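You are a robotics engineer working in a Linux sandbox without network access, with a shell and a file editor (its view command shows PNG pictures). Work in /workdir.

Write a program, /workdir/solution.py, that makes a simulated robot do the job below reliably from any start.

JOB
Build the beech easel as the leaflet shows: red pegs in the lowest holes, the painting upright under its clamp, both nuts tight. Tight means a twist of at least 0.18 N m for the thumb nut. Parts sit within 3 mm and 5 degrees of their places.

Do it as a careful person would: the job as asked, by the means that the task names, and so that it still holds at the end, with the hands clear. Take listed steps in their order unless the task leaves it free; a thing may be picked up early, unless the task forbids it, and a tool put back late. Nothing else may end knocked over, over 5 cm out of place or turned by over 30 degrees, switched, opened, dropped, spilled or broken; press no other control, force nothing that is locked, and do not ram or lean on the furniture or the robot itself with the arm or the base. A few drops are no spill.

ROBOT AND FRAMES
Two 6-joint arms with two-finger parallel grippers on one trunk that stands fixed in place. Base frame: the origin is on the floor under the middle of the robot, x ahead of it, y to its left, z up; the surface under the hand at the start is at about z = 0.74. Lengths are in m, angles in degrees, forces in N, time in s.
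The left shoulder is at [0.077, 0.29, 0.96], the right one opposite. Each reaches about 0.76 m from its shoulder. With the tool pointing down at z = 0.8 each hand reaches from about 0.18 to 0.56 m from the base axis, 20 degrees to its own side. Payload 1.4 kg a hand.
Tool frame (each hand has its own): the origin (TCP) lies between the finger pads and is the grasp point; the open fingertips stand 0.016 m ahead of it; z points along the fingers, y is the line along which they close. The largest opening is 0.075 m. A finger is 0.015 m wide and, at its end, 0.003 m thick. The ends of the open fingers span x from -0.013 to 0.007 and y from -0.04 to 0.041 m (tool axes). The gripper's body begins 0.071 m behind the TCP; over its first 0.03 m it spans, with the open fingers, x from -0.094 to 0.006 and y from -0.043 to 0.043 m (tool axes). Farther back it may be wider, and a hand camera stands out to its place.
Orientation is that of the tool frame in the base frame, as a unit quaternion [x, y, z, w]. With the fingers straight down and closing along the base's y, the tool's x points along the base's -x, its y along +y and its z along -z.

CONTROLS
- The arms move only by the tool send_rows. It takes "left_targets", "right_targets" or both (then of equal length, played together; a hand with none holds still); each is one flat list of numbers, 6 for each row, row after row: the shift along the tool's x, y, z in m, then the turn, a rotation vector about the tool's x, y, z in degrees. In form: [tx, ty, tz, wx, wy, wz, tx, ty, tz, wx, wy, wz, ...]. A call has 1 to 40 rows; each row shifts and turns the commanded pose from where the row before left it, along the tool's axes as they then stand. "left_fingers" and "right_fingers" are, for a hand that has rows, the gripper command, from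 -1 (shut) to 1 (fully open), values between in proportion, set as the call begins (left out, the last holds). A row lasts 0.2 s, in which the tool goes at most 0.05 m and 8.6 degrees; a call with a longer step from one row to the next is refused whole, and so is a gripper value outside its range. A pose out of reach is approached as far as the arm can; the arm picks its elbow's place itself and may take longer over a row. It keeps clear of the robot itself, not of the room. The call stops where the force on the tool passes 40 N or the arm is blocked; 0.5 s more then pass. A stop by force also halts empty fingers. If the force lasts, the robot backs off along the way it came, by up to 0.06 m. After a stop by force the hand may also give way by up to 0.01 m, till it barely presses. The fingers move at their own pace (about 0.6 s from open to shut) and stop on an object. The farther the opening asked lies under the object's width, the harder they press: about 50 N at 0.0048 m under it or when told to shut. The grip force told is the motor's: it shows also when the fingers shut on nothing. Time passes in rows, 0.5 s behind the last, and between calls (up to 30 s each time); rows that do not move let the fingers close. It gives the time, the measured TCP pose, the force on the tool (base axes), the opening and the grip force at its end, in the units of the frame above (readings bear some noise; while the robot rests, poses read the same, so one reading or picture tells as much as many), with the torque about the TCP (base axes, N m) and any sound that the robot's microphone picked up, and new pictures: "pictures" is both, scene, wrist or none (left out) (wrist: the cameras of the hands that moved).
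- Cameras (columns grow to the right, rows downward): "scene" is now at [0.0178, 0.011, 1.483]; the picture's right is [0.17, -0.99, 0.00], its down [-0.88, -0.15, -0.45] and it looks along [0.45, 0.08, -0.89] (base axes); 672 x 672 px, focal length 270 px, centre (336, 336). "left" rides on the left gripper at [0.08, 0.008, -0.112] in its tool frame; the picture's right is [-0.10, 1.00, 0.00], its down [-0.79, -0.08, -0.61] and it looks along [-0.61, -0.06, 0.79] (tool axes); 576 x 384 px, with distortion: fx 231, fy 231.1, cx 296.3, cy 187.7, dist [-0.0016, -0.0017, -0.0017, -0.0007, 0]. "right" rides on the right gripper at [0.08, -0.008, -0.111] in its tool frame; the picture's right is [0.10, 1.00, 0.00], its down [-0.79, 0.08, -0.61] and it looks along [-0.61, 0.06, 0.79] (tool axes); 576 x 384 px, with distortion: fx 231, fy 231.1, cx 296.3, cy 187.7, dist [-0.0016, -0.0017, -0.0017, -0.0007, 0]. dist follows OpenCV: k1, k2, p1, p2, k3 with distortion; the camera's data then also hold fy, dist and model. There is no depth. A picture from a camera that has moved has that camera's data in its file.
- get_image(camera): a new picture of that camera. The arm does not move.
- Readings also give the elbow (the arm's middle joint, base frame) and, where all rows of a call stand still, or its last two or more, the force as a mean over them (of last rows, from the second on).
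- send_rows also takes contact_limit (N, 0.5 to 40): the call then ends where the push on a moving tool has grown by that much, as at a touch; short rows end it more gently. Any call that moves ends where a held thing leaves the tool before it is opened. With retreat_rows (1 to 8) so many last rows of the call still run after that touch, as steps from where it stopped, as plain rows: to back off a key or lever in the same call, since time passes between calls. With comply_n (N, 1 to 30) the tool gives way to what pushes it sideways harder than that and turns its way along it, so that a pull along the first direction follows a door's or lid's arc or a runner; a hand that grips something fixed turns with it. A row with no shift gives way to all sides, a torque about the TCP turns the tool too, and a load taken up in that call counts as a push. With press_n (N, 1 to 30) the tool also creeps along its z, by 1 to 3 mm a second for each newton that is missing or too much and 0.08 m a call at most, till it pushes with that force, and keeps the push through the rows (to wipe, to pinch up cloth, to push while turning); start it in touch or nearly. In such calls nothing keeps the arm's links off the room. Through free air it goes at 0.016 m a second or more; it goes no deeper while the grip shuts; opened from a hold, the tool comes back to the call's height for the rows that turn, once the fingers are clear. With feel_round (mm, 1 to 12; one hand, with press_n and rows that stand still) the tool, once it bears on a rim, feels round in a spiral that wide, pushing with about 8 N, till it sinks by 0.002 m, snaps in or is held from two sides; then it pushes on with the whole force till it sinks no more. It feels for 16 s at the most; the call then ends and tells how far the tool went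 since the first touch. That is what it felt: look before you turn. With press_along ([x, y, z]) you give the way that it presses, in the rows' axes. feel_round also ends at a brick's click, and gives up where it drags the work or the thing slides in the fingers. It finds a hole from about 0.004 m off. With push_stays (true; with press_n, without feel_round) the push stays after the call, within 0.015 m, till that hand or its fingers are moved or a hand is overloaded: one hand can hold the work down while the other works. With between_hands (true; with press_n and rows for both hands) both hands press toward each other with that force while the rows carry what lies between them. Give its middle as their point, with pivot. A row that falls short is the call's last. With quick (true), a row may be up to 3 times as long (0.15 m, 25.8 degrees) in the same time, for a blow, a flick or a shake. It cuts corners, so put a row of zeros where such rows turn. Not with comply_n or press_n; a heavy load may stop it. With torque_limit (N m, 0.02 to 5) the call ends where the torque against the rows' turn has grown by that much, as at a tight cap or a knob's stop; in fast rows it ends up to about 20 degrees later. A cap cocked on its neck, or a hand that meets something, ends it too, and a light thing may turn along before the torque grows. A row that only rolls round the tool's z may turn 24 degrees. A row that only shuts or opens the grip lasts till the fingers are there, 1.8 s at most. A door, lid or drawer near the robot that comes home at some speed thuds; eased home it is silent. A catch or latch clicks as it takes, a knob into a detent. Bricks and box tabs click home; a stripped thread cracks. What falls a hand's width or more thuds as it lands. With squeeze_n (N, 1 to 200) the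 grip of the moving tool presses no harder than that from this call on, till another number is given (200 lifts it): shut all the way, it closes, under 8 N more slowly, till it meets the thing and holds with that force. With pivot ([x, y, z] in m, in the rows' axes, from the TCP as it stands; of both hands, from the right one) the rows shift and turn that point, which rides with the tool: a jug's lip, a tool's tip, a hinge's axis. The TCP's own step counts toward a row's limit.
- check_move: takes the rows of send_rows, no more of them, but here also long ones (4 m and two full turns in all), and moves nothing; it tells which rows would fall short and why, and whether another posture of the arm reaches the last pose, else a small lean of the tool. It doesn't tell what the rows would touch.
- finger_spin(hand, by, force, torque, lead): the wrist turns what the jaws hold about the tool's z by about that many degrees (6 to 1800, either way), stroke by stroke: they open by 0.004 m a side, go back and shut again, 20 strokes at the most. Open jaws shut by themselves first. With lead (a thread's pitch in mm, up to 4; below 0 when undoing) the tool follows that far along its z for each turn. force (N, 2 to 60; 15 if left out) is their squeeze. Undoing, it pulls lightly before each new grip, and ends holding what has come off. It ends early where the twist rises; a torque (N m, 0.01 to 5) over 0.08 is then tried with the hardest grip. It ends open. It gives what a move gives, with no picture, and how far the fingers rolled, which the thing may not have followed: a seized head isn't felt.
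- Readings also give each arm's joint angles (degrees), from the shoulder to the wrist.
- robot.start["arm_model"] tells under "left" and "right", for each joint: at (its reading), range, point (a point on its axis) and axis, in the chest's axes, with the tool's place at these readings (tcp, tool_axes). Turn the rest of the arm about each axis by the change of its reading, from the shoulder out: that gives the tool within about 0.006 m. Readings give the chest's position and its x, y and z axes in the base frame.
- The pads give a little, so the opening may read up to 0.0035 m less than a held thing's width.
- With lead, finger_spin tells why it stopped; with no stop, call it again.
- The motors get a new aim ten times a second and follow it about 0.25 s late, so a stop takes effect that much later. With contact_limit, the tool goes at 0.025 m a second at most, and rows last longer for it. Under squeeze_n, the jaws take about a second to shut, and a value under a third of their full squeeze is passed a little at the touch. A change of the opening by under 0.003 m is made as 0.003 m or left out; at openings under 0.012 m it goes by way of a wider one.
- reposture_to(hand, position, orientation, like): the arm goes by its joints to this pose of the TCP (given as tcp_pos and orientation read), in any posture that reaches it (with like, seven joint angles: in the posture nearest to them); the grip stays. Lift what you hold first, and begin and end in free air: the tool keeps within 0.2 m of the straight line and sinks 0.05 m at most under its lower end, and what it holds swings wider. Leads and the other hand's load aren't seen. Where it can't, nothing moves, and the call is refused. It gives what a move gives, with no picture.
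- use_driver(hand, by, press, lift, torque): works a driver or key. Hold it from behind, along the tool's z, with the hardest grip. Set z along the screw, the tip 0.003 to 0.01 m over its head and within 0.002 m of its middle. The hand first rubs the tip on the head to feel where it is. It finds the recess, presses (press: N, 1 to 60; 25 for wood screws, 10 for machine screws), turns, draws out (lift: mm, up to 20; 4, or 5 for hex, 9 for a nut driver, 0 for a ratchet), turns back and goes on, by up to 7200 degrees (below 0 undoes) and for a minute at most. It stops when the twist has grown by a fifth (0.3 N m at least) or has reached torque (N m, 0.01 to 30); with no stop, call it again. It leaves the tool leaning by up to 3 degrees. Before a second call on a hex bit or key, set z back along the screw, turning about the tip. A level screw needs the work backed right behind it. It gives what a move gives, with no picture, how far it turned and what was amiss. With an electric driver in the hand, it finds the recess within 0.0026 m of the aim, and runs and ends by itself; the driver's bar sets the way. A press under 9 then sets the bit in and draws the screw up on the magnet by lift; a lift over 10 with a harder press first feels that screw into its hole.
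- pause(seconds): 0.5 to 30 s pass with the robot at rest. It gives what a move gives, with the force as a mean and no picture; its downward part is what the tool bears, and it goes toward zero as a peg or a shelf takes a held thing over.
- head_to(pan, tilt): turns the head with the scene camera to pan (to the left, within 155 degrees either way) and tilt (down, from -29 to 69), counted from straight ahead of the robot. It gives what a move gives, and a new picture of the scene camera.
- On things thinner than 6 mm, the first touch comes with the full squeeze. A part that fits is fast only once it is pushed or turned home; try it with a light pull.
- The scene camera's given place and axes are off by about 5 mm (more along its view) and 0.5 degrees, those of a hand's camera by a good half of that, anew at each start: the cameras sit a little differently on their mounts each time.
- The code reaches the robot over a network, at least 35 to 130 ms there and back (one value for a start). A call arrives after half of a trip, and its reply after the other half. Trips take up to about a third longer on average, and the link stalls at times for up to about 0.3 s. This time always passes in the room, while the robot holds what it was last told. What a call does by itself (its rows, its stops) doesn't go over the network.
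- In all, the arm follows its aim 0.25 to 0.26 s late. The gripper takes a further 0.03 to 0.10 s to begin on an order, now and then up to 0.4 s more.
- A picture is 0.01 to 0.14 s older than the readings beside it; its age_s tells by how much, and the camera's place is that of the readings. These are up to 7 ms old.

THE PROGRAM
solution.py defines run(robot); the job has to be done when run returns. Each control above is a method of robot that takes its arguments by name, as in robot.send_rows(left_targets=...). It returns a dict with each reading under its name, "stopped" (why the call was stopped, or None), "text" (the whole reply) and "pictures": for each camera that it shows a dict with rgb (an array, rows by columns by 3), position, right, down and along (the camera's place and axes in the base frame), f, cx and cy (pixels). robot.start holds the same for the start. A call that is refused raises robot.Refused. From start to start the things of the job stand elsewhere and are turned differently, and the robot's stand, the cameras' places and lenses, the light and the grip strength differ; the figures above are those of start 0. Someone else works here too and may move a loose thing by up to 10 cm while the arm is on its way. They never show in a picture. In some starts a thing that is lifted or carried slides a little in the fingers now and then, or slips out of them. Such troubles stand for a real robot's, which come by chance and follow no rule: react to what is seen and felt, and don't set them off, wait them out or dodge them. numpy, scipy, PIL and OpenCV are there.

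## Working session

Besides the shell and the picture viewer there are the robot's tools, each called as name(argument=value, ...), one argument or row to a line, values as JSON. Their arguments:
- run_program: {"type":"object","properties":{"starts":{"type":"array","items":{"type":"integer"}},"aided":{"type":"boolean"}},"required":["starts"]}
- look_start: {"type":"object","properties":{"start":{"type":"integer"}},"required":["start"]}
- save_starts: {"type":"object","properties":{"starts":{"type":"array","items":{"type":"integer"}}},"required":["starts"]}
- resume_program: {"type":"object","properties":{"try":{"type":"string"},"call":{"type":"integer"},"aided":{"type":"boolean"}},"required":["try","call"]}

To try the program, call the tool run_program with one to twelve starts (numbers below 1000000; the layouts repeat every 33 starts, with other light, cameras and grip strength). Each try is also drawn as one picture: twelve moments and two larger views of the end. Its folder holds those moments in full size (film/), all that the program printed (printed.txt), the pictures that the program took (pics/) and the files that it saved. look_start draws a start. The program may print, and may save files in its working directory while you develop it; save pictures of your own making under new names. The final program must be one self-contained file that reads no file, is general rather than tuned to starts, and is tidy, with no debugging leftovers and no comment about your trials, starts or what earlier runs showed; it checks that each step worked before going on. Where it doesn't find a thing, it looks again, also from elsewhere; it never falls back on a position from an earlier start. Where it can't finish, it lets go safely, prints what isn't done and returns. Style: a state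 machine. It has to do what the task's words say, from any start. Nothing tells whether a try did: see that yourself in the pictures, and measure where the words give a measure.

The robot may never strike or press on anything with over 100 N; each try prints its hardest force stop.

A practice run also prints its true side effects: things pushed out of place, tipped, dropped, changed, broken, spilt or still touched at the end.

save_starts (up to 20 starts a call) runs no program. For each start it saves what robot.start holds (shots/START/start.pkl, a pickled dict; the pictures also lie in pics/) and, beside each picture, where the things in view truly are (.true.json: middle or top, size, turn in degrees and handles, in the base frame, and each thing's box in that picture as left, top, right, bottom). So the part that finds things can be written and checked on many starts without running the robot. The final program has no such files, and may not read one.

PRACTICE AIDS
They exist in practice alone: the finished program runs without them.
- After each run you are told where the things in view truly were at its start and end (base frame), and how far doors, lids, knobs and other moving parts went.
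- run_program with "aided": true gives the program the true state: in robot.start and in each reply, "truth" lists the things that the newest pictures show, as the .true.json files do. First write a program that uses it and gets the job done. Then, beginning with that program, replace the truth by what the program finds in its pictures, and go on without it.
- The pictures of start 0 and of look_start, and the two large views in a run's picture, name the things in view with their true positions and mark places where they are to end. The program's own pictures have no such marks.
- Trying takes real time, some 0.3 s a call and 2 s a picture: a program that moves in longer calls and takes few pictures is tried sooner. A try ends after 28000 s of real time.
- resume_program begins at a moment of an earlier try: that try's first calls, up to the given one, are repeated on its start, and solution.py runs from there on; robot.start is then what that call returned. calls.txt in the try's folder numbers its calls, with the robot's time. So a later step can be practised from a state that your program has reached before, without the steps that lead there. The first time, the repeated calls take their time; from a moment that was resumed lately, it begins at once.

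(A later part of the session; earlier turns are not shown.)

```bash
cd /workdir/dev; cat finder.py grasps.py routes.py
```

```text
# ---------------------------------------------------------------- finding things on the table
# A surface's looks are its red, green and blue as shares of the table's, on top faces and on sides.

LOOKS_OF = {'table': [(1, 1, 1), (1, 1, 1)], 'unknown': [(1.5, 0.9, 0.65), (1.5, 1.1, 1.0)],
            'beech': [(2.05, 1.05, 0.63), (1.1, 0.58, 0.35)], 'walnut': [(1.3, 0.62, 0.47), (0.6, 0.31, 0.25)],
            'red': [(1.7, 0.52, 0.42), (1.3, 0.42, 0.34)], 'black': [(0.58, 0.42, 0.41), (0.3, 0.26, 0.26)],
            'hole': [(0.6, 0.3, 0.15), (0.6, 0.3, 0.15)], 'brass': [(1.4, 0.7, 0.28), (1.2, 0.6, 0.25)],
            'steel': [(1.15, 0.89, 0.88), (0.68, 0.68, 0.68)], 'canvas': [(2.3, 1.66, 1.52), (1.65, 1.24, 1.12)],
            'meadow': [(0.9, 0.8, 0.45), (0.7, 0.62, 0.36)], 'trees': [(1.8, 1.45, 1.35), (1.4, 1.13, 1.05)],
            'sky': [(2.3, 1.75, 1.7), (1.8, 1.38, 1.33)]}
MARGIN = 14
TO_TINT = np.float32([[0.25, 0.5, 0.25], [1.0, 0, -1.0], [1.2, -2.4, 1.2]]).T
TINTS = (np.float32([LOOKS_OF[name] for name in SURFACES]) - 1) @ TO_TINT


def ways_up(kind):
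    """The axes that may point up when a part lies on the table, the usual one first."""
    size = kind.shape.hi - kind.shape.lo
    axes = [tuple(np.eye(3)[k] * s + 0.0) for k in (2, 0, 1) for s in (1, -1) if size[k] < (0.03 if kind.name == 'cup' else 0.105) or k == 0 and kind.round]
    kept = [upward_axis(kind.rest)]
    for up in axes:
        if (np.abs(kind.spins[:, :3, :3] @ up - np.array(kept)[:, None]).max(-1) > 0.01).all():
            kept.append(up)
    return kept


@functools.cache
def probes_of(name, up):
    """Points on the top faces of a lying part, their surfaces, and points on the table around it."""
    kind, T = KINDS[name], resting(KINDS[name], up)
    line = np.arange(-kind.shape.radius - 0.008, kind.shape.radius + 0.008, MM)
    floor = np.stack(np.broadcast_arrays(line[:, None], line, TABLE_Z), -1)
    eye = np.array([0, 0, 20.0])
    distance, _, surface, owner = cast([(kind.shape, T)], eye, unit(floor.reshape(-1, 3) - eye))
    inside = (owner == 0).reshape(floor.shape[:2]).astype(np.uint8)
    within, beyond = [cv2.distanceTransform(mask, cv2.DIST_L2, 5).ravel() for mask in (inside, 1 - inside)]
    random = np.random.default_rng(0)
    top, around = [random.permutation(np.nonzero(mask)[0])[:count]
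                   for mask, count in ((within > 2, 64), (np.abs(beyond - 5) < 1, 40))]
    points = floor.reshape(-1, 3).copy()
    points[top, 2] = eye[2] - distance[top]
    return points[top], surface[top], points[around]


def distance_to(mask):
    return cv2.distanceTransform(np.uint8(mask == 0), cv2.DIST_L2, 5) * CELL


def hull_of(mask):
    filled = np.zeros(mask.shape, np.uint8)
    return (cv2.fillConvexPoly(filled, cv2.convexHull(cv2.findNonZero(np.uint8(mask))), 1) if mask.any() else filled) > 0


class TopView:
    """A picture laid flat on the table's plane; what known things hide is left out."""

    def __init__(self, picture, camera, things, balls, table):
        self.eye = eye = camera[:3, 3]
        self.rays = unit(MAP - eye)
        seen = apply(inv(camera), MAP)
        pixels = picture.project(seen)
        self.in_view = picture.inside(pixels) & (seen[..., 2] > 0.3 * norm(seen))
        hidden = np.zeros(MAP.shape[:2], np.uint8)
        for shape, T in things:
            window, _, _, covered = self.render(shape, T)
            hidden[window] |= covered
        for ball in balls[balls[:, 2] < eye[2] - 0.1]:
            radius = (ball[3] + 0.02) * (eye[2] - TABLE_Z) / (eye[2] - ball[2]) / CELL
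            cv2.circle(hidden, tuple(int(v) for v in self.cells(ball[:3])[::-1]), int(radius), 1, -1)
        self.visible = self.in_view & (cv2.dilate(hidden, np.ones((3, 3))) == 0)
        rgb = picture.sample(pixels) + picture.dark
        hue = np.log(rgb[..., :1] / rgb[..., 1:]).sum(-1)
        known = self.visible & (table > 0.01)
        usual = np.percentile(hue[known], 35) if known.any() else 0.0
        self.bare = self.visible & (np.abs(hue - usual) < 0.25)
        weighted = cv2.resize(np.dstack([rgb, np.ones_like(hue)]) * self.bare[..., None], None, None, 0.125, 0.125, cv2.INTER_AREA)
        weighted = cv2.resize(cv2.GaussianBlur(weighted, (0, 0), 3) + 0.01 * weighted.mean((0, 1)) + 1e-9, hue.shape[::-1])
        self.tint = cv2.GaussianBlur((rgb * weighted[..., 3:] / weighted[..., :3] - 1) @ TO_TINT, (0, 0), 0.8)
        self.padded = np.pad(np.dstack([self.tint, np.ones_like(hue)]) * self.visible[..., None], [(MARGIN, MARGIN)] * 2 + [(0, 0)])
        self.focal, self.likeness = picture.f[0], {}
        self.top = hull_of(distance_to(~self.bare) > 0.015) | (table > 0)
        self.near_table = self.visible & (distance_to(distance_to(self.bare) > 0.1) > 0.1)

    def cells(self, points):
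        """Where points appear on the map."""
        scale = (self.eye[2] - TABLE_Z) / np.maximum(self.eye[2] - points[..., 2:], 0.01)
        return (self.eye[:2] + (points[..., :2] - self.eye[:2]) * scale - MAP[0, 0, :2]) / CELL

    def render(self, shape, T):
        """The window of the map around a thing, and in it: its surfaces, its sides, and its outline filled."""
        cells = self.cells(apply(T, corners(np.c_[shape.lo, shape.hi].ravel())))
        low, high = [np.clip(v, 0, MAP.shape[:2]).astype(int) for v in (cells.min(0) - 4, cells.max(0) + 5)]
        window = slice(low[0], high[0]), slice(low[1], high[1])
        rays = self.rays[window]
        _, normal, surface, owner = cast([(shape, T)], self.eye, rays.reshape(-1, 3))
        return window, *[a.reshape(rays.shape[:2]) for a in (surface, normal[:, 2] < 0.7, owner == 0)]

    def like(self, surface):
        """How much each cell looks like the top of a surface; where it is hidden, nothing speaks for or against."""
        if surface not in self.likeness:
            least = [0.3, 0.1, 0.1] if TINTS[surface, 0].any() else [0.5, 0.25, 0.25]
            width = np.maximum(0.4 * norm(TINTS[surface, 0]), np.float32(least))
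            like = np.exp(-0.5 * np.square((self.tint - TINTS[surface, 0]) / width).sum(-1))
            self.likeness[surface] = np.where(self.visible, like, np.float32(0.35))
        return self.likeness[surface]

    def score(self, probes, places, count=None):
        """A quick rating of places (x, y, turn in rad) by the first so many probes."""
        def lookup(surface, points):
            cos, sin = np.cos(places[:, 2:]), np.sin(places[:, 2:])
            x, y, z = np.float32(points.T)
            scale = np.float32((self.eye[2] - TABLE_Z) / (self.eye[2] - z) / CELL)
            eye, origin = np.float32(self.eye), np.float32((self.eye - MAP[0, 0]) / CELL)
            return cv2.remap(self.like(surface), (places[:, 1:2] - eye[1] + sin * x + cos * y) * scale + origin[1],
                             (places[:, :1] - eye[0] + cos * x - sin * y) * scale + origin[0], cv2.INTER_LINEAR)

        top, surfaces, around = [p[:count] for p in probes]
        raised = around + UP * (probes[0][:, 2].max() - TABLE_Z)
        inside = sum(lookup(s, top[surfaces == s]).sum(1) for s in np.unique(surfaces)) / len(top)
        return inside * (0.4 + 0.6 * np.maximum(*[lookup(SURFACE_ID['table'], p) for p in (around, raised)]).mean(1))

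    def proposals(self, kind, up):
        """The likeliest poses of a part that lies with some axis up."""
        probes = top, surfaces, _ = probes_of(kind.name, up)
        surface, size = np.bincount(surfaces).argmax(), norm(top[:, :2]).max()
        turns = np.zeros(1) if kind.round and up[2] else steps(0, 2 * math.pi, 0.005 / size)[1:]
        area = self.near_table & (distance_to(self.top) < 0.02 + top[:, 2].max() - TABLE_Z)
        cells = MAP[::2, ::2][((self.like(surface) > 0.3) & area)[::2, ::2]]
        random = np.random.default_rng(0)
        cells, places = random.permutation(cells)[:4000], []
        for anchor in top[surfaces == surface][:2]:
            spot = self.eye + (cells - self.eye) * (self.eye[2] - anchor[2]) / (self.eye[2] - TABLE_Z)
            middle = spot[:, None, :2] - apply(rz(np.degrees(turns)), anchor)[:, :2]
            places.append(np.dstack([middle, np.broadcast_to(turns, middle.shape[:2])]).reshape(-1, 3))
        places = np.float32(np.vstack(places))
        for count, kept in ((6, 20000), (None, 3000)) if len(places) else ():
            scores = np.concatenate([self.score(probes, some, count) for some in np.array_split(places, len(places) // 20000 + 1)])
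            places = places[np.argsort(-scores)[:kept]]
        poses = []
        while len(places) and len(poses) < 20:
            best = places[0]
            places = places[(norm(places[:, :2] - best[:2]) > max(0.6 * size, 0.02)) | (np.abs(np.cos(places[:, 2] - best[2])) < 0.8)]
            for width in (0.003, 0.0015, 0.0007):
                tried = np.float32(np.vstack([best, best + random.normal(0, width, (80, 3)) * [1, 1, (len(turns) > 1) / size]]))
                best = tried[self.score(probes, tried).argmax()]
            for turn in (0, 180)[:len(turns)]:
                poses.append(self.centred(kind, shift(*best[:2]) @ rz(math.degrees(best[2]) + turn) @ resting(kind, up)))
        return poses

    def paint(self, kind, T):
        """The window around a part, its outline filled, and the tints that it should give there."""
        window, surface, side, covered = self.render(kind.shape, T)
        tints = TINTS[surface, side.astype(int)] * covered[..., None]
        blur = math.hypot(0.8, 0.5 * norm(T[:3, 3] - self.eye) / self.focal / CELL)
        return window, covered, cv2.GaussianBlur(tints, (0, 0), blur) if covered.any() else tints

    def centred(self, kind, T):
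        """The pose shifted on the table to where the part explains most."""
        window, covered, wanted = self.paint(kind, T)
        if not covered.any():
            return T
        wide = tuple(slice(w.start, w.stop + 2 * MARGIN) for w in window)
        gain = cv2.matchTemplate(self.padded[wide], np.dstack([2 * wanted, -0.7 * np.square(wanted).sum(-1)]), cv2.TM_CCORR)
        gain = cv2.resize(gain, None, None, 5, 5, cv2.INTER_CUBIC)
        move = ((np.array(np.unravel_index(gain.argmax(), gain.shape)) - 2) / 5 - MARGIN) * CELL
        return shift(*move * (self.eye[2] - T[2, 3] - 0.01) / (self.eye[2] - TABLE_Z)) @ T

    def rate(self, kind, T):
        """How much of the picture a part at a pose explains, that as a share of its due, and its share in sight."""
        window, covered, wanted = self.paint(kind, T)
        visible = self.visible[window]
        if (covered & visible).sum() < 10:
            return 0.0, 0.0, 0.0
        near = visible & (cv2.dilate(np.uint8(covered), np.ones((3, 3))) > 0)
        weight = [0.35 if kind.shape.surface == 'steel' else 1, 1, 1]
        tint, wanted = self.tint[window][near] * weight, wanted[near] * weight
        rest = np.square(tint - wanted).sum()
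        return np.square(tint).sum() - rest, 1 - rest / np.square(wanted).sum(), visible[covered].mean()

    def cover(self, kind, T):
        window, _, _, covered = self.render(kind.shape, T)
        mask = np.zeros(MAP.shape[:2], bool)
        mask[window] = covered
        return mask


class Finder:
    """Finds the parts, the table's free top and the other things on it."""
    LIKELY = {'beech': 0.84, 'walnut': 0.8, 'red': 0.7, 'black': 0.86, 'canvas': 0.7, 'steel': 0.5}

    def __init__(self, world):
        self.world = world

    def view(self, picture, camera, without=()):
        world = self.world
        things = [(shape, T) for shape, T, frame in world.scenery()[1:] if frame not in without] + [(PLATE, SAME)]
        balls = [whole_arm(hand, world.tools[hand].angles()) for hand in HANDS if hand != camera]
        return TopView(picture, world.cameras[camera].pose(), things, np.vstack(balls), world.table)

    def check(self, picture, camera, parts, strict=False):
        """Counts as lost those of some loose parts whose places are in sight and do not show them."""
        view = self.view(picture, camera, parts)
        for part in parts:
            _, quality, in_sight = view.rate(part.kind, part.pose())
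            steep = unit(view.eye - part.middle())[2] > 0.55
            part.found = in_sight < 0.5 or not steep or quality > self.LIKELY[part.kind.shape.surface] - (0.05 if strict else 0.35)

    def lost(self):
        return [part for part in self.world.parts if not part.found]

    def find(self, picture, camera, overturned):
        """Gives the lost parts the places that explain the picture best; tells whether any was found."""
        lost, view, options = self.lost(), self.view(picture, camera), []
        for kind in dict.fromkeys(part.kind for part in lost):
            for k, up in enumerate(ways_up(kind)[:None if overturned else 1]):
                for T in view.proposals(kind, up):
                    gain, quality, in_sight = view.rate(kind, T)
                    if quality > self.LIKELY[kind.shape.surface] and in_sight > 0.55 and self.possible(kind, T):
                        options.append((gain * quality ** 4 * (1 - 0.05 * (k > 0)), quality, kind, T))
        taken = np.zeros(MAP.shape[:2], bool)
        for _, quality, kind, T in sorted(options, key=lambda option: -option[0]):
            part, cover = next((part for part in lost if part.kind is kind and not part.found), None), view.cover(kind, T)
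            if part and taken[cover].mean() < 0.3:
                taken |= cover
                part.lay(T, on_table(2.5, 0 if kind.round and abs(T[2, 2]) > 0.9 else 0.15 / kind.shape.radius))
                part.quality = quality
        return taken.any()

    def possible(self, kind, T):
        """Whether a part can lie at a pose: not far off, and not within the other things on the table."""
        middle = apply(T, kind.shape.middle)
        return middle[0] < 0.78 and self.world.furniture.clearance(np.r_[middle, 0][None, None])[0] > 0

    def map_table(self, picture):
        """Takes the table's bare top as free room, and what else stands on it as obstacles."""
        world = self.world
        view = self.view(picture, 'scene', world.parts)
        free = view.bare.copy()
        for part in world.parts:
            if part.found:
                free |= cv2.dilate(view.cover(part.kind, part.pose()).astype(np.uint8), np.ones((5, 5))) > 0
        free = cv2.morphologyEx(free.astype(np.uint8), cv2.MORPH_OPEN, np.ones((3, 3)))
        labels = cv2.connectedComponents(free)[1]
        free = (labels == np.bincount(labels[world.table > 0], minlength=2)[1:].argmax() + 1).astype(np.uint8)
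        free = cv2.morphologyEx(free, cv2.MORPH_CLOSE, np.ones((7, 7)))
        world.table = distance_to(free == 0) - distance_to(free)
        others = cv2.morphologyEx(((free == 0) & hull_of(free) & view.visible).astype(np.uint8), cv2.MORPH_OPEN, np.ones((9, 9)))
        world.furniture = Obstacles()
        for column in range(0, MAP.shape[1], 20):
            rows = np.nonzero(others[:, column:column + 20].any(1))[0]
            if len(rows):
                self.add_obstacle(view, free[:, column:column + 20].all(1), rows[0], column)

    def add_obstacle(self, view, free, row, column):
        """A stepped block from where a thing stands, as high as the strip of the table that it hides allows."""
        (near, right, _), behind = MAP[row, column], np.nonzero(free[row:])[0]
        depth = behind[0] * CELL if len(behind) else 0.4
        height = min((view.eye[2] - TABLE_Z) * depth / (near + depth - view.eye[0]), 0.28)
        boxes = [[(near + k * 0.035, near + min(depth, 0.25)), (right, right + 20 * CELL), (0, min(0.095 * (k + 1), height))]
                 for k in range(math.ceil(height / 0.095))]
        self.world.furniture.add(shift(z=TABLE_Z), np.array(boxes))

# ---------------------------------------------------------------- grasps

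@dataclass
class Grasps:
    """Tool poses in a part's frame, with the width gripped, the fingers' overlap and a cost."""
    poses: np.ndarray
    width: np.ndarray
    overlap: np.ndarray
    cost: np.ndarray

    def __getitem__(self, which):
        return Grasps(self.poses[which], self.width[which], self.overlap[which], self.cost[which])


@functools.cache
def grasps_of(name, up):
    """The ways to take a part from above when its axis `up` (a tuple) points up."""
    kind, up = KINDS[name], np.array(up, float)
    upward = int(np.abs(up).argmax())
    pitch = np.r_[-55:56:5.0]
    rows = []
    for box, across, flip in itertools.product(np.array(kind.grips, float).reshape(-1, 3, 2) * MM, range(3), (1, -1)):
        width, along = np.ptp(box[across]), 3 - upward - across
        if across == upward or width > 0.06 or (kind.round and (across == 1 or flip < 0)):
            continue
        bottom, top = np.sort(box[upward] * up[upward])
        tip = max(bottom + 0.003, top - 0.023)
        y = np.eye(3)[across] * flip
        level = at(np.zeros(3), np.c_[np.cross(y, -up), y, -up])
        inset = max(np.ptp(box[along]) / 2 - 0.008, 0)
        for offset in np.linspace(-inset, inset, 2 * int(inset / 0.009 + 0.5) + 1):
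            point = box.mean(1) + np.eye(3)[along] * offset
            point[upward] = 0
            height = tip + 0.007 * np.cos(np.radians(pitch)) + 0.006 * np.abs(np.sin(np.radians(pitch)))
            poses = at(point + up * height[:, None]) @ level @ ry(pitch) @ shift(z=-0.009)
            cost = (np.square((point[along] - kind.spot[along]) / 0.045) + np.square(pitch / 35)
                    + 1.5 * (level[:3, 0] @ kind.view < -0.5) + 1.5 * (top - tip < 0.0091 < kind.shape.hi[2] - 0.006))
            overlap = ((kind.bulk * up[:, None]).max() - tip) / np.cos(np.radians(pitch))
            rows.append((poses, np.full(len(pitch), width), overlap, cost))
    if not rows:
        return None
    grasps = Grasps(*[np.concatenate(column) for column in zip(*rows)])
    lying = resting(kind, tuple(up))
    room, _ = hand_room('left', lying @ grasps.poses, grasps.width, Obstacles().add_part(kind, lying))
    return grasps[np.isfinite(room_cost(room))]


def hand_room(hand, poses, width, obstacles, table_z=TABLE_Z, slack=(0.014, 0.009)):
    """The room that the opened hand has at some poses, and by how much it is best opened there."""
    room = np.zeros((len(slack), len(poses)))
    for w, (k, extra) in itertools.product(np.unique(width), enumerate(slack)):
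        balls = hand_balls(hand, min(w + extra, FULL_OPENING))
        for some in np.array_split(np.nonzero(width == w)[0], len(poses) // 200 + 1):
            if len(some):
                placed = carried(poses[some], balls)
                room[k, some] = np.minimum(obstacles.clearance(placed), over_table(placed, table_z) * 2)
    return room.max(0), np.array(slack)[room.argmax(0)]


def room_cost(room):
    return np.where(room > 0.0028, np.square(np.maximum(0.007 - room, 0) / 0.003), np.inf)


def reach_cost(hand, poses, offset):
    """Poses (..., n, 4, 4) that an arm is to pass through: what it costs that they are near its limits."""
    q = ik(hand, poses)
    margin = joint_margin(q - offset).min(-1)
    smooth = np.nan_to_num(np.abs(np.diff(q, axis=-2)).max((-1, -2), initial=0), nan=99) < 50
    stretch = np.square(np.maximum(62 - q[..., 2].min(-1), 0) / 18)
    return np.where((margin > 3) & smooth, np.square(np.maximum(12 - margin, 0) / 7) + stretch, np.inf)


def seats_before(kind, seat):
    """The parts that may be on the easel when this one goes on, with their seats."""
    kinds = list(KINDS.values())
    return [(other, T) for other in kinds[:kinds.index(kind) + 1] for k, T in enumerate(other.seats)
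            if other is not kind or k != seat]


@dataclass
class Fittings:
    """Ways to put a part in its seat: grasp, spin, the tool's poses on the way (easel's frame), cost, opening."""
    grasp: np.ndarray
    spin: np.ndarray
    poses: np.ndarray
    cost: np.ndarray
    slack: np.ndarray


@functools.cache
def fittings_of(name, up, seat, hand):
    kind, grasps = KINDS[name], grasps_of(name, up)
    spin, grasp = [a.ravel() for a in np.indices((len(kind.spins), len(grasps.cost)))]
    seated = kind.seats[seat] @ kind.spins[spin] @ grasps.poses[grasp]
    obstacles, with_part = Obstacles(), Obstacles().add_part(kind, kind.seats[seat])
    for other, T in seats_before(kind, seat):
        obstacles.add_part(other, T)
    with_part.boxes += obstacles.boxes
    room, slack = hand_room(hand, seated, grasps.width[grasp], with_part, 0.0)
    keep = np.isfinite(room_cost(room)) & ((seated[:, 2, 2] < -0.93) | (name != 'nut'))
    spin, grasp, seated, room, slack = spin[keep], grasp[keep], seated[keep], room[keep], slack[keep]
    way = [at(-kind.way_in * back) @ seated for back in steps(0, kind.entry + HOVER, 0.015)]
    out = seated @ shift(z=-grasps.overlap[grasp] - 0.006)
    for poses in way[1:] + [out]:
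        room = np.minimum(room, hand_room(hand, poses, grasps.width[grasp], obstacles, 0.0, (0.012,))[0] + 0.001)
    cost = room_cost(room) + grasps.cost[grasp]
    keep = np.isfinite(cost)
    poses = np.stack([way[-1], way[len(way) // 2], seated, out], 1)
    return Fittings(grasp[keep], spin[keep], poses[keep], cost[keep], slack[keep])



# ---------------------------------------------------------------- ways into the seats
# A tight joint is entered tilted: one corner is dipped in beside its place, slid to the wall, sunk and righted.
# Offsets from the seat are in mm and tilts are rotation vectors, both in the easel's axes.

X, Y, NIL = np.array([1.0, 0, 0]), np.array([0, 1.0, 0]), np.zeros(3)


@dataclass
class Step:
    """Where a corner is to go. Along `wall` it meets a wall on the way, which may yield with the whole easel."""
    offset: np.ndarray
    tilt: np.ndarray = (0, 0, 0)
    wall: np.ndarray = (0, 0, 0)
    tries: int = 2
    squeeze: float = None


@dataclass
class Stage:
    """Steps of a corner, the first touching nothing, that are to take the part's mouths below a height."""
    corner: np.ndarray
    steps: list
    below: float


def hook(way, rim, width, toward, tilt, depth, offset=NIL, lean=NIL):
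    """The steps that hook an edge of some width into its hole."""
    dip, tilt = 0.5 * (width - 3) * math.tan(math.radians(tilt)), lean + np.cross(toward * tilt, way)
    return [Step(offset - 3.5 * toward - way * (rim + 3), tilt),
            Step(offset - 3.5 * toward - way * (rim - dip), tilt, tries=3),
            Step(offset + 4 * toward - way * (rim - dip), tilt, toward, 3),
            Step(offset + 3.5 * toward - way * (rim - depth), lean + 0.8 * (tilt - lean), toward)]


def foot_route(side, seat):
    pitch, yaw = -10 * X, UP * (1 if seat == 0 else -1)
    across = hook(-UP, 28, 24, side * X, 12, 8, 5 * Y, pitch) + [Step((0, 5, 17), pitch, tries=1)]
    along = [Step((0, 4, 16.4), pitch, tries=3), Step((0, -4, 16.4), pitch + yaw, -Y, 3),
             Step((0, -3.5, 9.5), 0.8 * pitch + 1.5 * yaw, -Y), Step((0, 0, 6), 1.5 * yaw, tries=1)]
    return [Stage(np.array([12 * side, 38.7, 0]), across, 23.5), Stage(np.array([0, 38.7, 0]), along, 10.5)]


def rail_route(side):
    def step(x, z, roll, **options):
        return Step((side * x, -6, z), -side * roll * Y, **options)

    corner = np.array([-43.4 * side, 0, 0])
    near = [step(-4, 33, 12), step(-4, 27.1, 12, tries=3), step(3, 27.1, 12, tries=3), step(5, 18, 8)]
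    far = [step(0, 17, 8), step(-5, 17, 7), step(-5, 16, 1, tries=1, squeeze=10), step(7, 15, 0, tries=3),
           step(6, 13, -4, tries=1), step(0, 14, -4, tries=1)]
    back = hook(-UP, 12.2, 16, Y, 15, 6.5) + [Step((0, 1, 3), tries=1)]
    return [Stage(corner, near, 38), Stage(corner, far, 20), Stage(np.array([0, 8, 12.3]), back, 8)]


def upright_route(x, y):
    tilt = np.cross(12 * x * X + 9 * y * Y, -UP)
    steps = [Step((-2.7 * x, -3 * y, 24), tilt), Step((-2.7 * x, -3 * y, 19.7), tilt, tries=3),
             Step((3 * x, -1.5 * y, 19.7), tilt, x * X), Step((1.2 * x, 4.5 * y, 19.5), tilt, y * Y),
             Step((3 * x, 2.5 * y, 16), 0.6 * tilt, x * X + y * Y), Step((1.5 * x, 1.5 * y, 11), 0.15 * tilt, tries=1)]
    return [Stage(np.array([6 * x, 9 * y, -21]), steps, 16.5)]


def peg_route(toward):
    tilt = np.cross(15 * toward, Y)
    steps = [Step(-2.2 * toward - 24 * Y, tilt, tries=4), Step(-2.2 * toward - 20.3 * Y, tilt),
             Step(2.5 * toward - 18 * Y, tilt), Step(2 * toward - 16 * Y, 0.5 * tilt, tries=1),
             Step(0.5 * toward - 13 * Y, tries=1)]
    return [Stage(22 * Y + 3.7 * toward, steps, 18)]


def straight_route(kind):
    way, rim = kind.way_in, kind.entry / MM
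    ledges = [(rim, 14), (rim - 21.8, 9)] if kind.name in ('ledge', 'clamp') else [(rim, min(rim, 8))]
    return [Stage(kind.mouth / MM, [Step(-way * (top + 2.5), tries=4), Step(-way * (top - depth), tries=1)],
                  top - 0.55 * depth) for top, depth in ledges]


@functools.cache
def routes_of(name, seat):
    """The routes into a seat, each a list of stages."""
    signs = list(itertools.product((1, -1), repeat=2))
    if name == 'foot':
        return [foot_route(side, seat) for side in (1, -1)]
    if name == 'dipper rail':
        return [rail_route(side) for side in (1, -1)]
    if name == 'upright':
        return [upright_route(*sign) for sign in signs]
    if name == 'peg':
        return [peg_route(toward) for toward in (UP, X, -X, -UP)]
    return [straight_route(KINDS[name])]
```

```bash
cd /workdir/dev; cat planner.py arms.py
```

```text
# ---------------------------------------------------------------- what to move next, and how

@dataclass
class Move:
    """One part taken by one hand and put in a seat (target in the easel's frame) or on the table."""
    part: Part
    hand: str
    grasp: Grasps
    slack: tuple
    target: np.ndarray
    seat: int = None
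    origin: np.ndarray = None
    watched: bool = False
    tried: list = field(default_factory=list)


def parked(hand):
    side = SIDE[hand]
    return ik(hand, at(SHOULDER[hand] * [1, 1, 0]) @ rz(70 * side) @ shift(0.24, 0, 1.0) @ DOWN)


def lookouts(hand):
    """Joint angles from which a hand's camera sees a good piece of the table."""
    poses = [at(SHOULDER[hand] * [1, 1, 0]) @ rz(azimuth * SIDE[hand]) @ shift(radius, 0, 0.92) @ ry(pitch) @ DOWN
             for radius, pitch in ((0.27, 8), (0.42, -5)) for azimuth in (-45, -15, 15, 40)]
    return ik(hand, np.array(poses))


def best_few(cost, count, within=3.0):
    """Some of the cheap options, the cheapest first."""
    order = np.argsort(cost)[:(cost < cost.min(initial=1e6) + within).sum()]
    return order[np.unique((np.linspace(0, 1, count) ** 2 * (len(order) - 1)).astype(int))] if len(order) else order


class Planner:
    FOOTPRINT = np.array([[[-100, 100], [-14, 14], [0, 60]], [[-85, 85], [-123, 30], [0, 60]],
                          [[-26, 26], [-169, -123], [0, 60]]]) * MM
    ELBOW_ROOM = 0.03
    LIFT = 0.035

    def __init__(self, world):
        self.world, self.site, self.failed = world, None, []

    def easel(self):
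        return self.site if self.world.sill.seat is None else self.world.sill.pose()

    def offset(self, hand):
        return self.world.tools[hand].offset()

    def obstacles(self, without=()):
        obstacles = Obstacles()
        obstacles.boxes += self.world.furniture.boxes
        for part in self.world.parts:
            if part.found and part not in without and not isinstance(part.parent, Tool):
                obstacles.add_part(part.kind, part.pose(), part)
        return obstacles

    def room(self, hand, poses, width, obstacles):
        """The cost of the room that arm and hand have along some ways (n, k, 4, 4), and the best opening."""
        q = ik(hand, poses)
        other = whole_arm(OTHER[hand], parked(OTHER[hand]))
        room, slacks = np.full((2, len(poses)), -1.0), np.array([0.016, 0.009])
        for w, k in itertools.product(np.unique(width), range(2)):
            which = (width == w) & (room[0] < 0.007)
            if which.any():
                space = Space(hand, min(w + slacks[k], FULL_OPENING), obstacles, other=other)
                room[k, which] = space.clearance(q[which].reshape(-1, 6), 2.0).reshape(which.sum(), -1).min(1)
        return room_cost(room.max(0)), slacks[room.argmax(0)]

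    def ways(self, T, grasps):
        """The tool's poses on the way to a part on the table, at it, and lifted."""
        grip = T @ grasps.poses
        return np.stack([grip @ shift(z=-grasps.overlap - 0.012), grip, shift(z=self.LIFT) @ grip], -3)

    def picks(self, part, hand, obstacles):
        """For each grasp of a loose part: its cost, the opening, and the part's pose as it is taken."""
        kind, T = part.kind, part.pose()
        grasps = grasps_of(kind.name, upward_axis(T))
        poses = T @ (kind.spins if kind.round else SAME[None])
        ways = self.ways(poses[:, None], grasps)
        cost, slack = reach_cost(hand, ways, self.offset(hand)), np.zeros(ways.shape[:2])
        which = np.isfinite(cost)
        if which.any():
            room, slack[which] = self.room(hand, ways[which][:, :2], grasps.width[np.nonzero(which)[1]], obstacles)
            cost[which] += room
        for failed_hand, tool in self.failed:
            distance, angle = gap(ways[:, :, 1], tool)
            cost += 2.0 * ((failed_hand == hand) & (distance < 0.015) & (angle < 12))
        spin, every = cost.argmin(0), np.arange(len(grasps.cost))
        return cost[spin, every], slack[spin, every], poses[spin]

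    def fits(self, kind, up, seat, hand, obstacles):
        """The fittings that an arm can do where the easel is, with their costs."""
        fittings = fittings_of(kind.name, up, seat, hand)
        ways = self.easel() @ fittings.poses
        cost = fittings.cost + reach_cost(hand, ways, self.offset(hand))
        which = np.argsort(cost)[:min(np.isfinite(cost).sum(), 300)]
        room = np.full(len(cost), np.inf)
        if len(which):
            room[which] = self.room(hand, ways[which], grasps_of(kind.name, up).width[fittings.grasp[which]], obstacles)[0]
        return fittings, cost + room

    def choose_site(self):
        """Where the easel is best built: every seat within reach, few loose parts in the way."""
        x, y, yaw = [a.ravel() for a in np.meshgrid(np.arange(0.25, 0.53, 0.015), np.arange(-0.42, 0.43, 0.02),
                                                    np.arange(0, 360, 10.0))]
        sites = shift(x, y, TABLE_Z) @ rz(yaw) @ shift(y=-POSTS_Y * MM)
        outline = apply(sites, np.vstack([corners(box.ravel()) for box in self.FOOTPRINT]))
        sites = sites[self.world.table_room(outline).min(1) > 0.02]
        cost = np.min([[norm(apply(sites, seat[:3, 3])[:, :2] - SHOULDER[hand][:2]) for seat in KINDS['nut'].seats]
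                       for hand in HANDS], 0).max(0)
        cost = np.square(np.maximum(cost - 0.3, 0) / 0.02)
        for name in ('ledge', 'peg', 'painting', 'upright', 'clamp', 'cup', 'head rail', 'dipper rail', 'foot'):
            kind = KINDS[name]
            keep = np.argsort(cost)[:min(np.isfinite(cost).sum(), 2500)]
            sites, cost = sites[keep], cost[keep]
            for seat in range(len(kind.seats)):
                by_hand = []
                for hand in HANDS:
                    fittings = fittings_of(name, upward_axis(kind.rest), seat, hand)
                    some = best_few(fittings.cost, 30, 4.0)
                    by_hand.append((reach_cost(hand, sites[:, None, None] @ fittings.poses[some], self.offset(hand))
                                    + fittings.cost[some]).min(1, initial=np.inf))
                cost = cost + np.min(by_hand, 0)
        area = Obstacles().add(SAME, self.FOOTPRINT)
        for part in self.world.parts[1:]:
            balls = carried(inv(sites) @ part.pose(), part_balls(part.kind, 0.03))
            cost = cost + 0.7 * (area.clearance(balls) < self.ELBOW_ROOM)
        for k in np.argsort(cost)[:min(np.isfinite(cost).sum(), 150)]:
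            self.site = sites[k]
            if all(self.within_reach(KINDS[name]) for name in ('peg', 'ledge', 'upright', 'painting', 'cup', 'dipper rail', 'foot')):
                return True
        return False

    def within_reach(self, kind):
        for seat in range(len(kind.seats)):
            obstacles = Obstacles()
            obstacles.boxes += self.world.furniture.boxes
            for other, T in seats_before(kind, seat):
                obstacles.add_part(other, self.site @ T)
            if not any((self.fits(kind, upward_axis(kind.rest), seat, hand, obstacles)[1] < 12).any() for hand in HANDS):
                return False
        return True

    def vantage(self, hand, points, busy):
        """Joint angles from which a hand's camera sees some points well, and from another side than the other does."""
        world = self.world
        azimuth, elevation, away, roll = [a.ravel() for a in np.meshgrid(
            np.arange(0, 360, 12.0), (12, 24, 36, 50), (0.17, 0.2, 0.24, 0.29, 0.35, 0.42), (-70, -35, 0, 35, 70))]
        eyes = at(points.mean(0)) @ rz(azimuth) @ rx(90 + elevation) @ shift(z=-away) @ rz(roll) @ rx(-18)
        q = ik(hand, eyes @ inv(world.cameras[hand].local()))
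        keep = joint_margin(q - self.offset(hand)) > 5
        q, eyes = q[keep], eyes[keep, :3, 3]
        things = [thing[:2] for thing in world.scenery()]

        def sharpness(eye):
            sight = points - eye
            clear = cast(things, eye, unit(sight))[0] > norm(sight) - 0.002
            on_way = eye + sight[:, None] * np.linspace(0, 1, 12)[:, None]
            clear &= Space.apart(np.pad(on_way, ((0, 0), (0, 0), (0, 1))), limbs) > 0.01
            across = np.eye(3) - 0.98 * unit(sight)[:, :, None] * unit(sight)[:, None]
            return across * (np.where(clear, 1, 0.15) / np.square(norm(sight)))[:, None, None]

        limbs = arm_balls(link_frames(OTHER[hand], world.tools[OTHER[hand]].angles()))
        first = sharpness(world.cameras[OTHER[hand]].pose()[:3, 3])
        free = Space(hand, world.opening[hand], self.obstacles(), other=busy).clearance(q) > 0.022
        doubt = [np.trace(np.linalg.inv(first + sharpness(eye)), axis1=1, axis2=2).sum() for eye in eyes[free]]
        return q[free][np.argmin(doubt)] if doubt else None

    def intruders(self):
        """Loose parts that lie where the easel is to stand."""
        area = Obstacles().add(self.easel(), self.FOOTPRINT)
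        return [part for part in self.world.parts[1:] if part.loose()
                and area.clearance(carried(part.pose()[None], part_balls(part.kind)))[0] < self.ELBOW_ROOM - 0.01]

    def free_places(self, part):
        """Poses on the table where a part could be laid, and how crowded each is."""
        kind, up = part.kind, upward_axis(part.pose())
        x, y, yaw = [a.ravel() for a in np.meshgrid(np.arange(0.22, 0.6, 0.025), np.arange(-0.58, 0.59, 0.025),
                                                    np.arange(0, 360, 20.0) if not kind.round else [0])]
        places = shift(x, y) @ rz(yaw) @ resting(kind, up)
        places = places[self.world.table_room(apply(places, corners(np.c_[kind.shape.lo, kind.shape.hi].ravel()))).min(1) > 0.015]
        balls = carried(places, part_balls(kind, 0.025))
        site = Obstacles().add(self.easel(), self.FOOTPRINT).clearance(balls)
        room = np.minimum(self.obstacles([part]).clearance(balls), site - self.ELBOW_ROOM + 0.012)
        keep = room > 0.016
        return places[keep], np.square(np.maximum(0.038 - room[keep], 0) / 0.016)

    def next_move(self, kind):
        """The next move toward filling a seat of this kind, or None."""
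        for part in self.intruders():
            move = self.aside(part)
            if move:
                return move
        parts = [part for part in self.world.parts if part.kind is kind and part.loose()]
        moves = [self.direct(part) for part in parts]
        if any(moves):
            return min((m for m in moves if m), key=lambda m: m[0])[1]
        return next(filter(None, map(self.aside, parts)), None)

    def open_seats(self, kind):
        taken = [part.seat for part in self.world.parts if part.kind is kind]
        return [seat for seat in range(len(kind.seats)) if seat not in taken]

    def direct(self, part):
        """The cheapest way of a part straight into a seat, as (cost, move), or None."""
        kind, up, best = part.kind, upward_axis(part.pose()), None
        grasps = grasps_of(kind.name, up)
        for hand in HANDS:
            pick, slack, poses = self.picks(part, hand, self.obstacles())
            for seat in self.open_seats(kind) if np.isfinite(pick).any() else ():
                fittings, cost = self.fits(kind, up, seat, hand, self.obstacles([part]))
                total = cost + pick[fittings.grasp]
                if total.min(initial=np.inf) < (best[0] if best else fittings.cost.min(initial=0) + 9):
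                    k = total.argmin()
                    g = fittings.grasp[k]
                    grasp = grasps[g]
                    spin = inv(part.pose()) @ poses[g]
                    grasp.poses = spin @ grasp.poses
                    target = kind.seats[seat] @ kind.spins[fittings.spin[k]] @ inv(spin)
                    best = total[k], Move(part, hand, grasp, (slack[g], fittings.slack[k]), target, seat)
        return best

    def onward(self, part, places):
        """For places on the table: the cost of taking the part from there to a seat, by reach alone."""
        kind, up = part.kind, upward_axis(part.pose())
        grasps, options = grasps_of(kind.name, up), []
        for hand, seat in itertools.product(HANDS, self.open_seats(kind)[:1]):
            fittings, cost = self.fits(kind, up, seat, hand, Obstacles())
            by_grasp = np.full(len(grasps.cost), np.inf)
            np.minimum.at(by_grasp, fittings.grasp, cost)
            some = best_few(by_grasp, 12)
            spins = kind.spins[::3] if kind.round else SAME[None]
            ways = self.ways((places[:, None] @ spins)[:, :, None], grasps[some]).reshape(len(places), -1, 3, 4, 4)
            cost = reach_cost(hand, ways, self.offset(hand)) + np.tile(by_grasp[some], len(spins))
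            options.append((hand, ways, np.tile(grasps.width[some], len(spins)), cost))
        return options

    def aside(self, part):
        """A move to a free place on the table, if possible one from which the part can be built in."""
        kind, T = part.kind, part.pose()
        grasps, (places, crowding) = grasps_of(kind.name, upward_axis(T)), self.free_places(part)
        obstacles, others, lay = self.obstacles(), self.obstacles([part]), []
        for hand in HANDS:
            pick, slack, poses = self.picks(part, hand, obstacles)
            some = best_few(pick + grasps.cost, 14)
            if len(some) and len(places):
                chosen = grasps[some]
                spins = inv(T) @ poses[some]
                chosen.poses = spins @ chosen.poses
                cost = reach_cost(hand, self.ways(places[:, None], chosen), self.offset(hand)) + pick[some] + chosen.cost
                lay.append((hand, chosen, slack[some], cost))
        if not lay:
            return None
        there = np.min([cost.min(1) for *_, cost in lay], 0) + crowding + 2 * norm(places[:, :3, 3] - T[:3, 3])
        keep = np.nonzero(np.isfinite(there))[0]
        if not len(keep):
            return None
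        onward = self.onward(part, places[keep])
        middle = 20 + 30 * norm(places[keep][:, :2, 3] - [0.38, self.easel()[1, 3] / 2])
        further = np.min([cost.min(1, initial=np.inf) for *_, cost in onward] + [middle], 0)
        best = None
        for n, i in enumerate(np.argsort(there[keep] + further)[:400]):
            if best and (n > 40 or best[0] < there[keep[i]] + further[i] + 0.3):
                break
            then = middle[i]
            for hand, ways, width, cost in onward:
                which = np.isfinite(cost[i])
                if which.any():
                    then = min(then, (cost[i, which] + self.room(hand, ways[i, which], width[which], others)[0]).min())
            for hand, chosen, slack, cost in lay:
                which = np.nonzero(np.isfinite(cost[keep[i]]))[0]
                if len(which):
                    room, release = self.room(hand, self.ways(places[keep[i]], chosen[which]), chosen.width[which], others)
                    total = cost[keep[i], which] + room + then + there[keep[i]] - min(c[keep[i]].min() for *_, c in lay)
                    k = total.argmin()
                    if total[k] < (best[0] if best else np.inf):
                        best = total[k], Move(part, hand, chosen[which[k]], (slack[which[k]], release[k]), places[keep[i]])


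# ---------------------------------------------------------------- moving the arms
# Moves are planned in true joint angles. The aim that is sent leads each joint by what its friction holds it back.

class Trouble(Exception):
    """A step did not go as it should."""


def eased(count):
    share = np.arange(1, count + 1) / count
    return share - 0.8 * np.sin(2 * math.pi * share) / (2 * math.pi)


def within(axes, shift_mm, turn_degrees):
    """A tolerance along and about the axes of a pose."""
    return np.kron(np.eye(2), axes[:3, :3].T) / spread(shift_mm, turn_degrees)[:, None]


class Arms:
    ROW = np.array([0.046, 8.0])
    SAG = np.array([0.0, -0.13, -0.17, 0.0, 0.0, 0.0])
    SCATTER = np.array([0.11, 0.28, 0.24, 0.11, 0.08, 0.08])
    LEAST_STEP = np.array([0.18, 0.5, 0.4, 0.13, 0.11, 0.11])
    STIFFNESS = np.array([50.0, 60.0, 80.0, 20.0, 10.0, 10.0])

    def __init__(self, robot, world):
        self.robot, self.world = robot, world
        self.aim = {hand: world.tools[hand].readings for hand in HANDS}
        self.learned = {hand: np.zeros((2, 6)) for hand in HANDS}

    def call(self, control, **arguments):
        try:
            reply = getattr(self.robot, control)(**arguments)
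        except self.robot.Refused as refusal:
            raise Trouble(f'{control} was refused: {refusal}') from refusal
        self.world.read(reply)
        return reply

    def readings(self, hand):
        return self.world.tools[hand].readings

    def send(self, hand, aims, opening=None, pictures='none', **options):
        """Plays aims (in the readings' angles) as rows and gives the last reply."""
        poses = [fk(hand, self.aim[hand])]
        for aim in np.clip(aims, LIMITS[:, 0] + 0.7, LIMITS[:, 1] - 0.7):
            for count in itertools.count(1):
                P = fk(hand, np.linspace(self.aim[hand], aim, count + 1))
                if (np.transpose(gap(P[:-1], P[1:])) <= self.ROW).all():
                    break
            poses += list(P[1:])
            self.aim[hand] = aim
        rows = twist(np.array(poses[:-1]), np.array(poses[1:])) * np.repeat([1, math.degrees(1)], 3)
        if opening is not None:
            options[hand + '_fingers'] = float(np.clip(2 * opening / FULL_OPENING - 1, -1, 1))
        for first in range(0, len(rows), 40):
            options[hand + '_targets'] = np.round(rows[first:first + 40], 9).ravel().tolist()
            reply = self.call('send_rows', pictures=pictures if first + 40 >= len(rows) else 'none', **options)
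            if reply['stopped'] or 'out of reach' in reply['text']:
                self.aim[hand] = self.readings(hand)
                if 'contact_limit' not in options and 'torque_limit' not in options:
                    raise Trouble(f'the {hand} arm stopped: {reply["stopped"] or "out of reach"}')
                break
        return reply

    @staticmethod
    def friction(q):
        return np.array([0.5, 1.15 + 0.96 * math.sin(math.radians(q[1])), 1.05, 1.22, 1.14, 0.82])

    def follow(self, hand, way, rest=2, learn=True, **options):
        """Goes through true joint angles, one set a row, and rests there."""
        way = np.asarray(way) - self.world.tools[hand].offset()
        if not np.isfinite(way).all():
            raise Trouble(f'the {hand} arm cannot reach there')
        start, learned, joints = self.readings(hand), self.learned[hand], np.arange(6)
        learned *= math.exp(-norm(way[-1] - start) / 80)
        place, sense, aims = start, np.zeros(6, int), []
        for q in way:
            moves = np.abs(q - place) > 0.1
            sense, place = np.where(moves, np.sign(q - place).astype(int), sense), np.where(moves, q, place)
            aims.append(place + self.SAG + sense * (self.friction(q) + learned[sense.clip(0), joints]))
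        reply = self.send(hand, aims + [aims[-1]] * rest + [place + self.SAG] * (rest > 0), **options)
        if learn and rest and not reply['stopped']:
            short = sense * (place - self.readings(hand))
            learned[sense.clip(0), joints] += np.where(np.abs(self.readings(hand) - start) > 0.15, 0.6, 0.4) * short
            np.clip(learned, -0.5 * self.friction(place), 0.8 * self.friction(place), out=learned)
        return reply

    def levers(self, hand, point):
        """What one degree of each joint does at a point that rides with the tool, as twists (6x6)."""
        J = joint_twists(hand, self.world.tools[hand].angles())
        J[:3] += np.cross(J[3:].T, point).T
        return J * math.radians(1)

    def nudge(self, hand, pose, tolerance, point):
        """The small move of a few joints that best brings the tool to a pose, or None if there is no gain.

        The tolerance is a matrix that turns an error (a twist about the point, in the base's axes) into a cost.
        """
        tool = self.world.tools[hand]
        J = tolerance @ self.levers(hand, point)
        wanted = tolerance @ twist(SAME, inv(at(point)) @ pose @ inv(tool.pose()) @ at(point))
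        options = [(wanted @ wanted - 1.0, None)]
        for count in range(1, 7):
            for joints in map(list, itertools.combinations(range(6), count)):
                change = np.zeros(6)
                change[joints] = np.linalg.lstsq(J[:, joints], wanted, rcond=None)[0]
                change = np.sign(change) * np.maximum(np.abs(change), self.LEAST_STEP)
                cost = np.square(J @ change - wanted).sum() + np.square(J * self.SCATTER)[:, joints].sum()
                options.append((cost, change))
        return min(options, key=lambda option: option[0])[1]

    def settle(self, hand, pose, tolerance, point=None, tries=4, **options):
        """Nudges the tool toward a pose until it is near enough, or so many times."""
        tool = self.world.tools[hand]
        for _ in range(tries):
            if gap(tool.pose(), pose)[1] > 3.5:
                self.glide(hand, pose, stride=0.003, swing=1.2, learn=False, **options)
                continue
            change = self.nudge(hand, pose, tolerance, pose[:3, 3] if point is None else point)
            if change is None:
                break
            count = math.ceil(np.abs(change).max() / 0.8)
            self.follow(hand, tool.angles() + np.outer(steps(0, count, 1)[1:] / count, change), rest=3, **options)

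    def glide(self, hand, *poses, stride=0.02, swing=6.0, **options):
        """Goes straight through true tool poses."""
        ends = (self.world.tools[hand].pose(),) + poses
        return self.follow(hand, ik(hand, np.vstack([line(A, B, stride, swing) for A, B in zip(ends, ends[1:])])), **options)

    def lean(self, hand, pose, point, force, **options):
        """Goes straight to a pose and on by as much as it takes to push with a force at a point."""
        tool = self.world.tools[hand]
        beyond = self.levers(hand, point)[:3].T @ force / self.STIFFNESS * math.degrees(1) ** 2
        way = ik(hand, line(tool.pose(), pose, min(max(gap(tool.pose(), pose)[0] / 4, 0.001), 0.005), 1.0))
        return self.follow(hand, way + beyond * eased(len(way))[:, None], learn=False, **options)

    def travel(self, hand, space, goal, **options):
        """Goes round the obstacles to true joint angles."""
        tool = self.world.tools[hand]
        path = space.path(tool.angles(), goal, tool.offset()) if np.isfinite(goal).all() else None
        if path is None:
            raise Trouble(f'no free way for the {hand} arm')
        way = []
        for a, b in zip(path, path[1:]):
            P = fk(hand, np.linspace(a, b, 11))
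            length = np.sum(gap(P[:-1], P[1:]), axis=1) / self.ROW
            way += list(a + (b - a) * eased(int(1.8 * length.max()) + 2)[:, None])
        return self.follow(hand, way, **options)

    def grip(self, hand, opening, **options):
        return self.send(hand, [self.aim[hand]] * 2, opening, **options)

    def rebase(self, hand):
        """Makes the aim exactly known again after a stop or a press."""
        aim = self.readings(hand) + self.SAG
        T = fk(hand, aim)
        self.call('reposture_to', hand=hand, position=T[:3, 3].tolist(),
                  orientation=Rotation.from_matrix(T[:3, :3]).as_quat().tolist(), like=np.insert(aim, 2, 0).tolist())
        self.aim[hand] = aim
```

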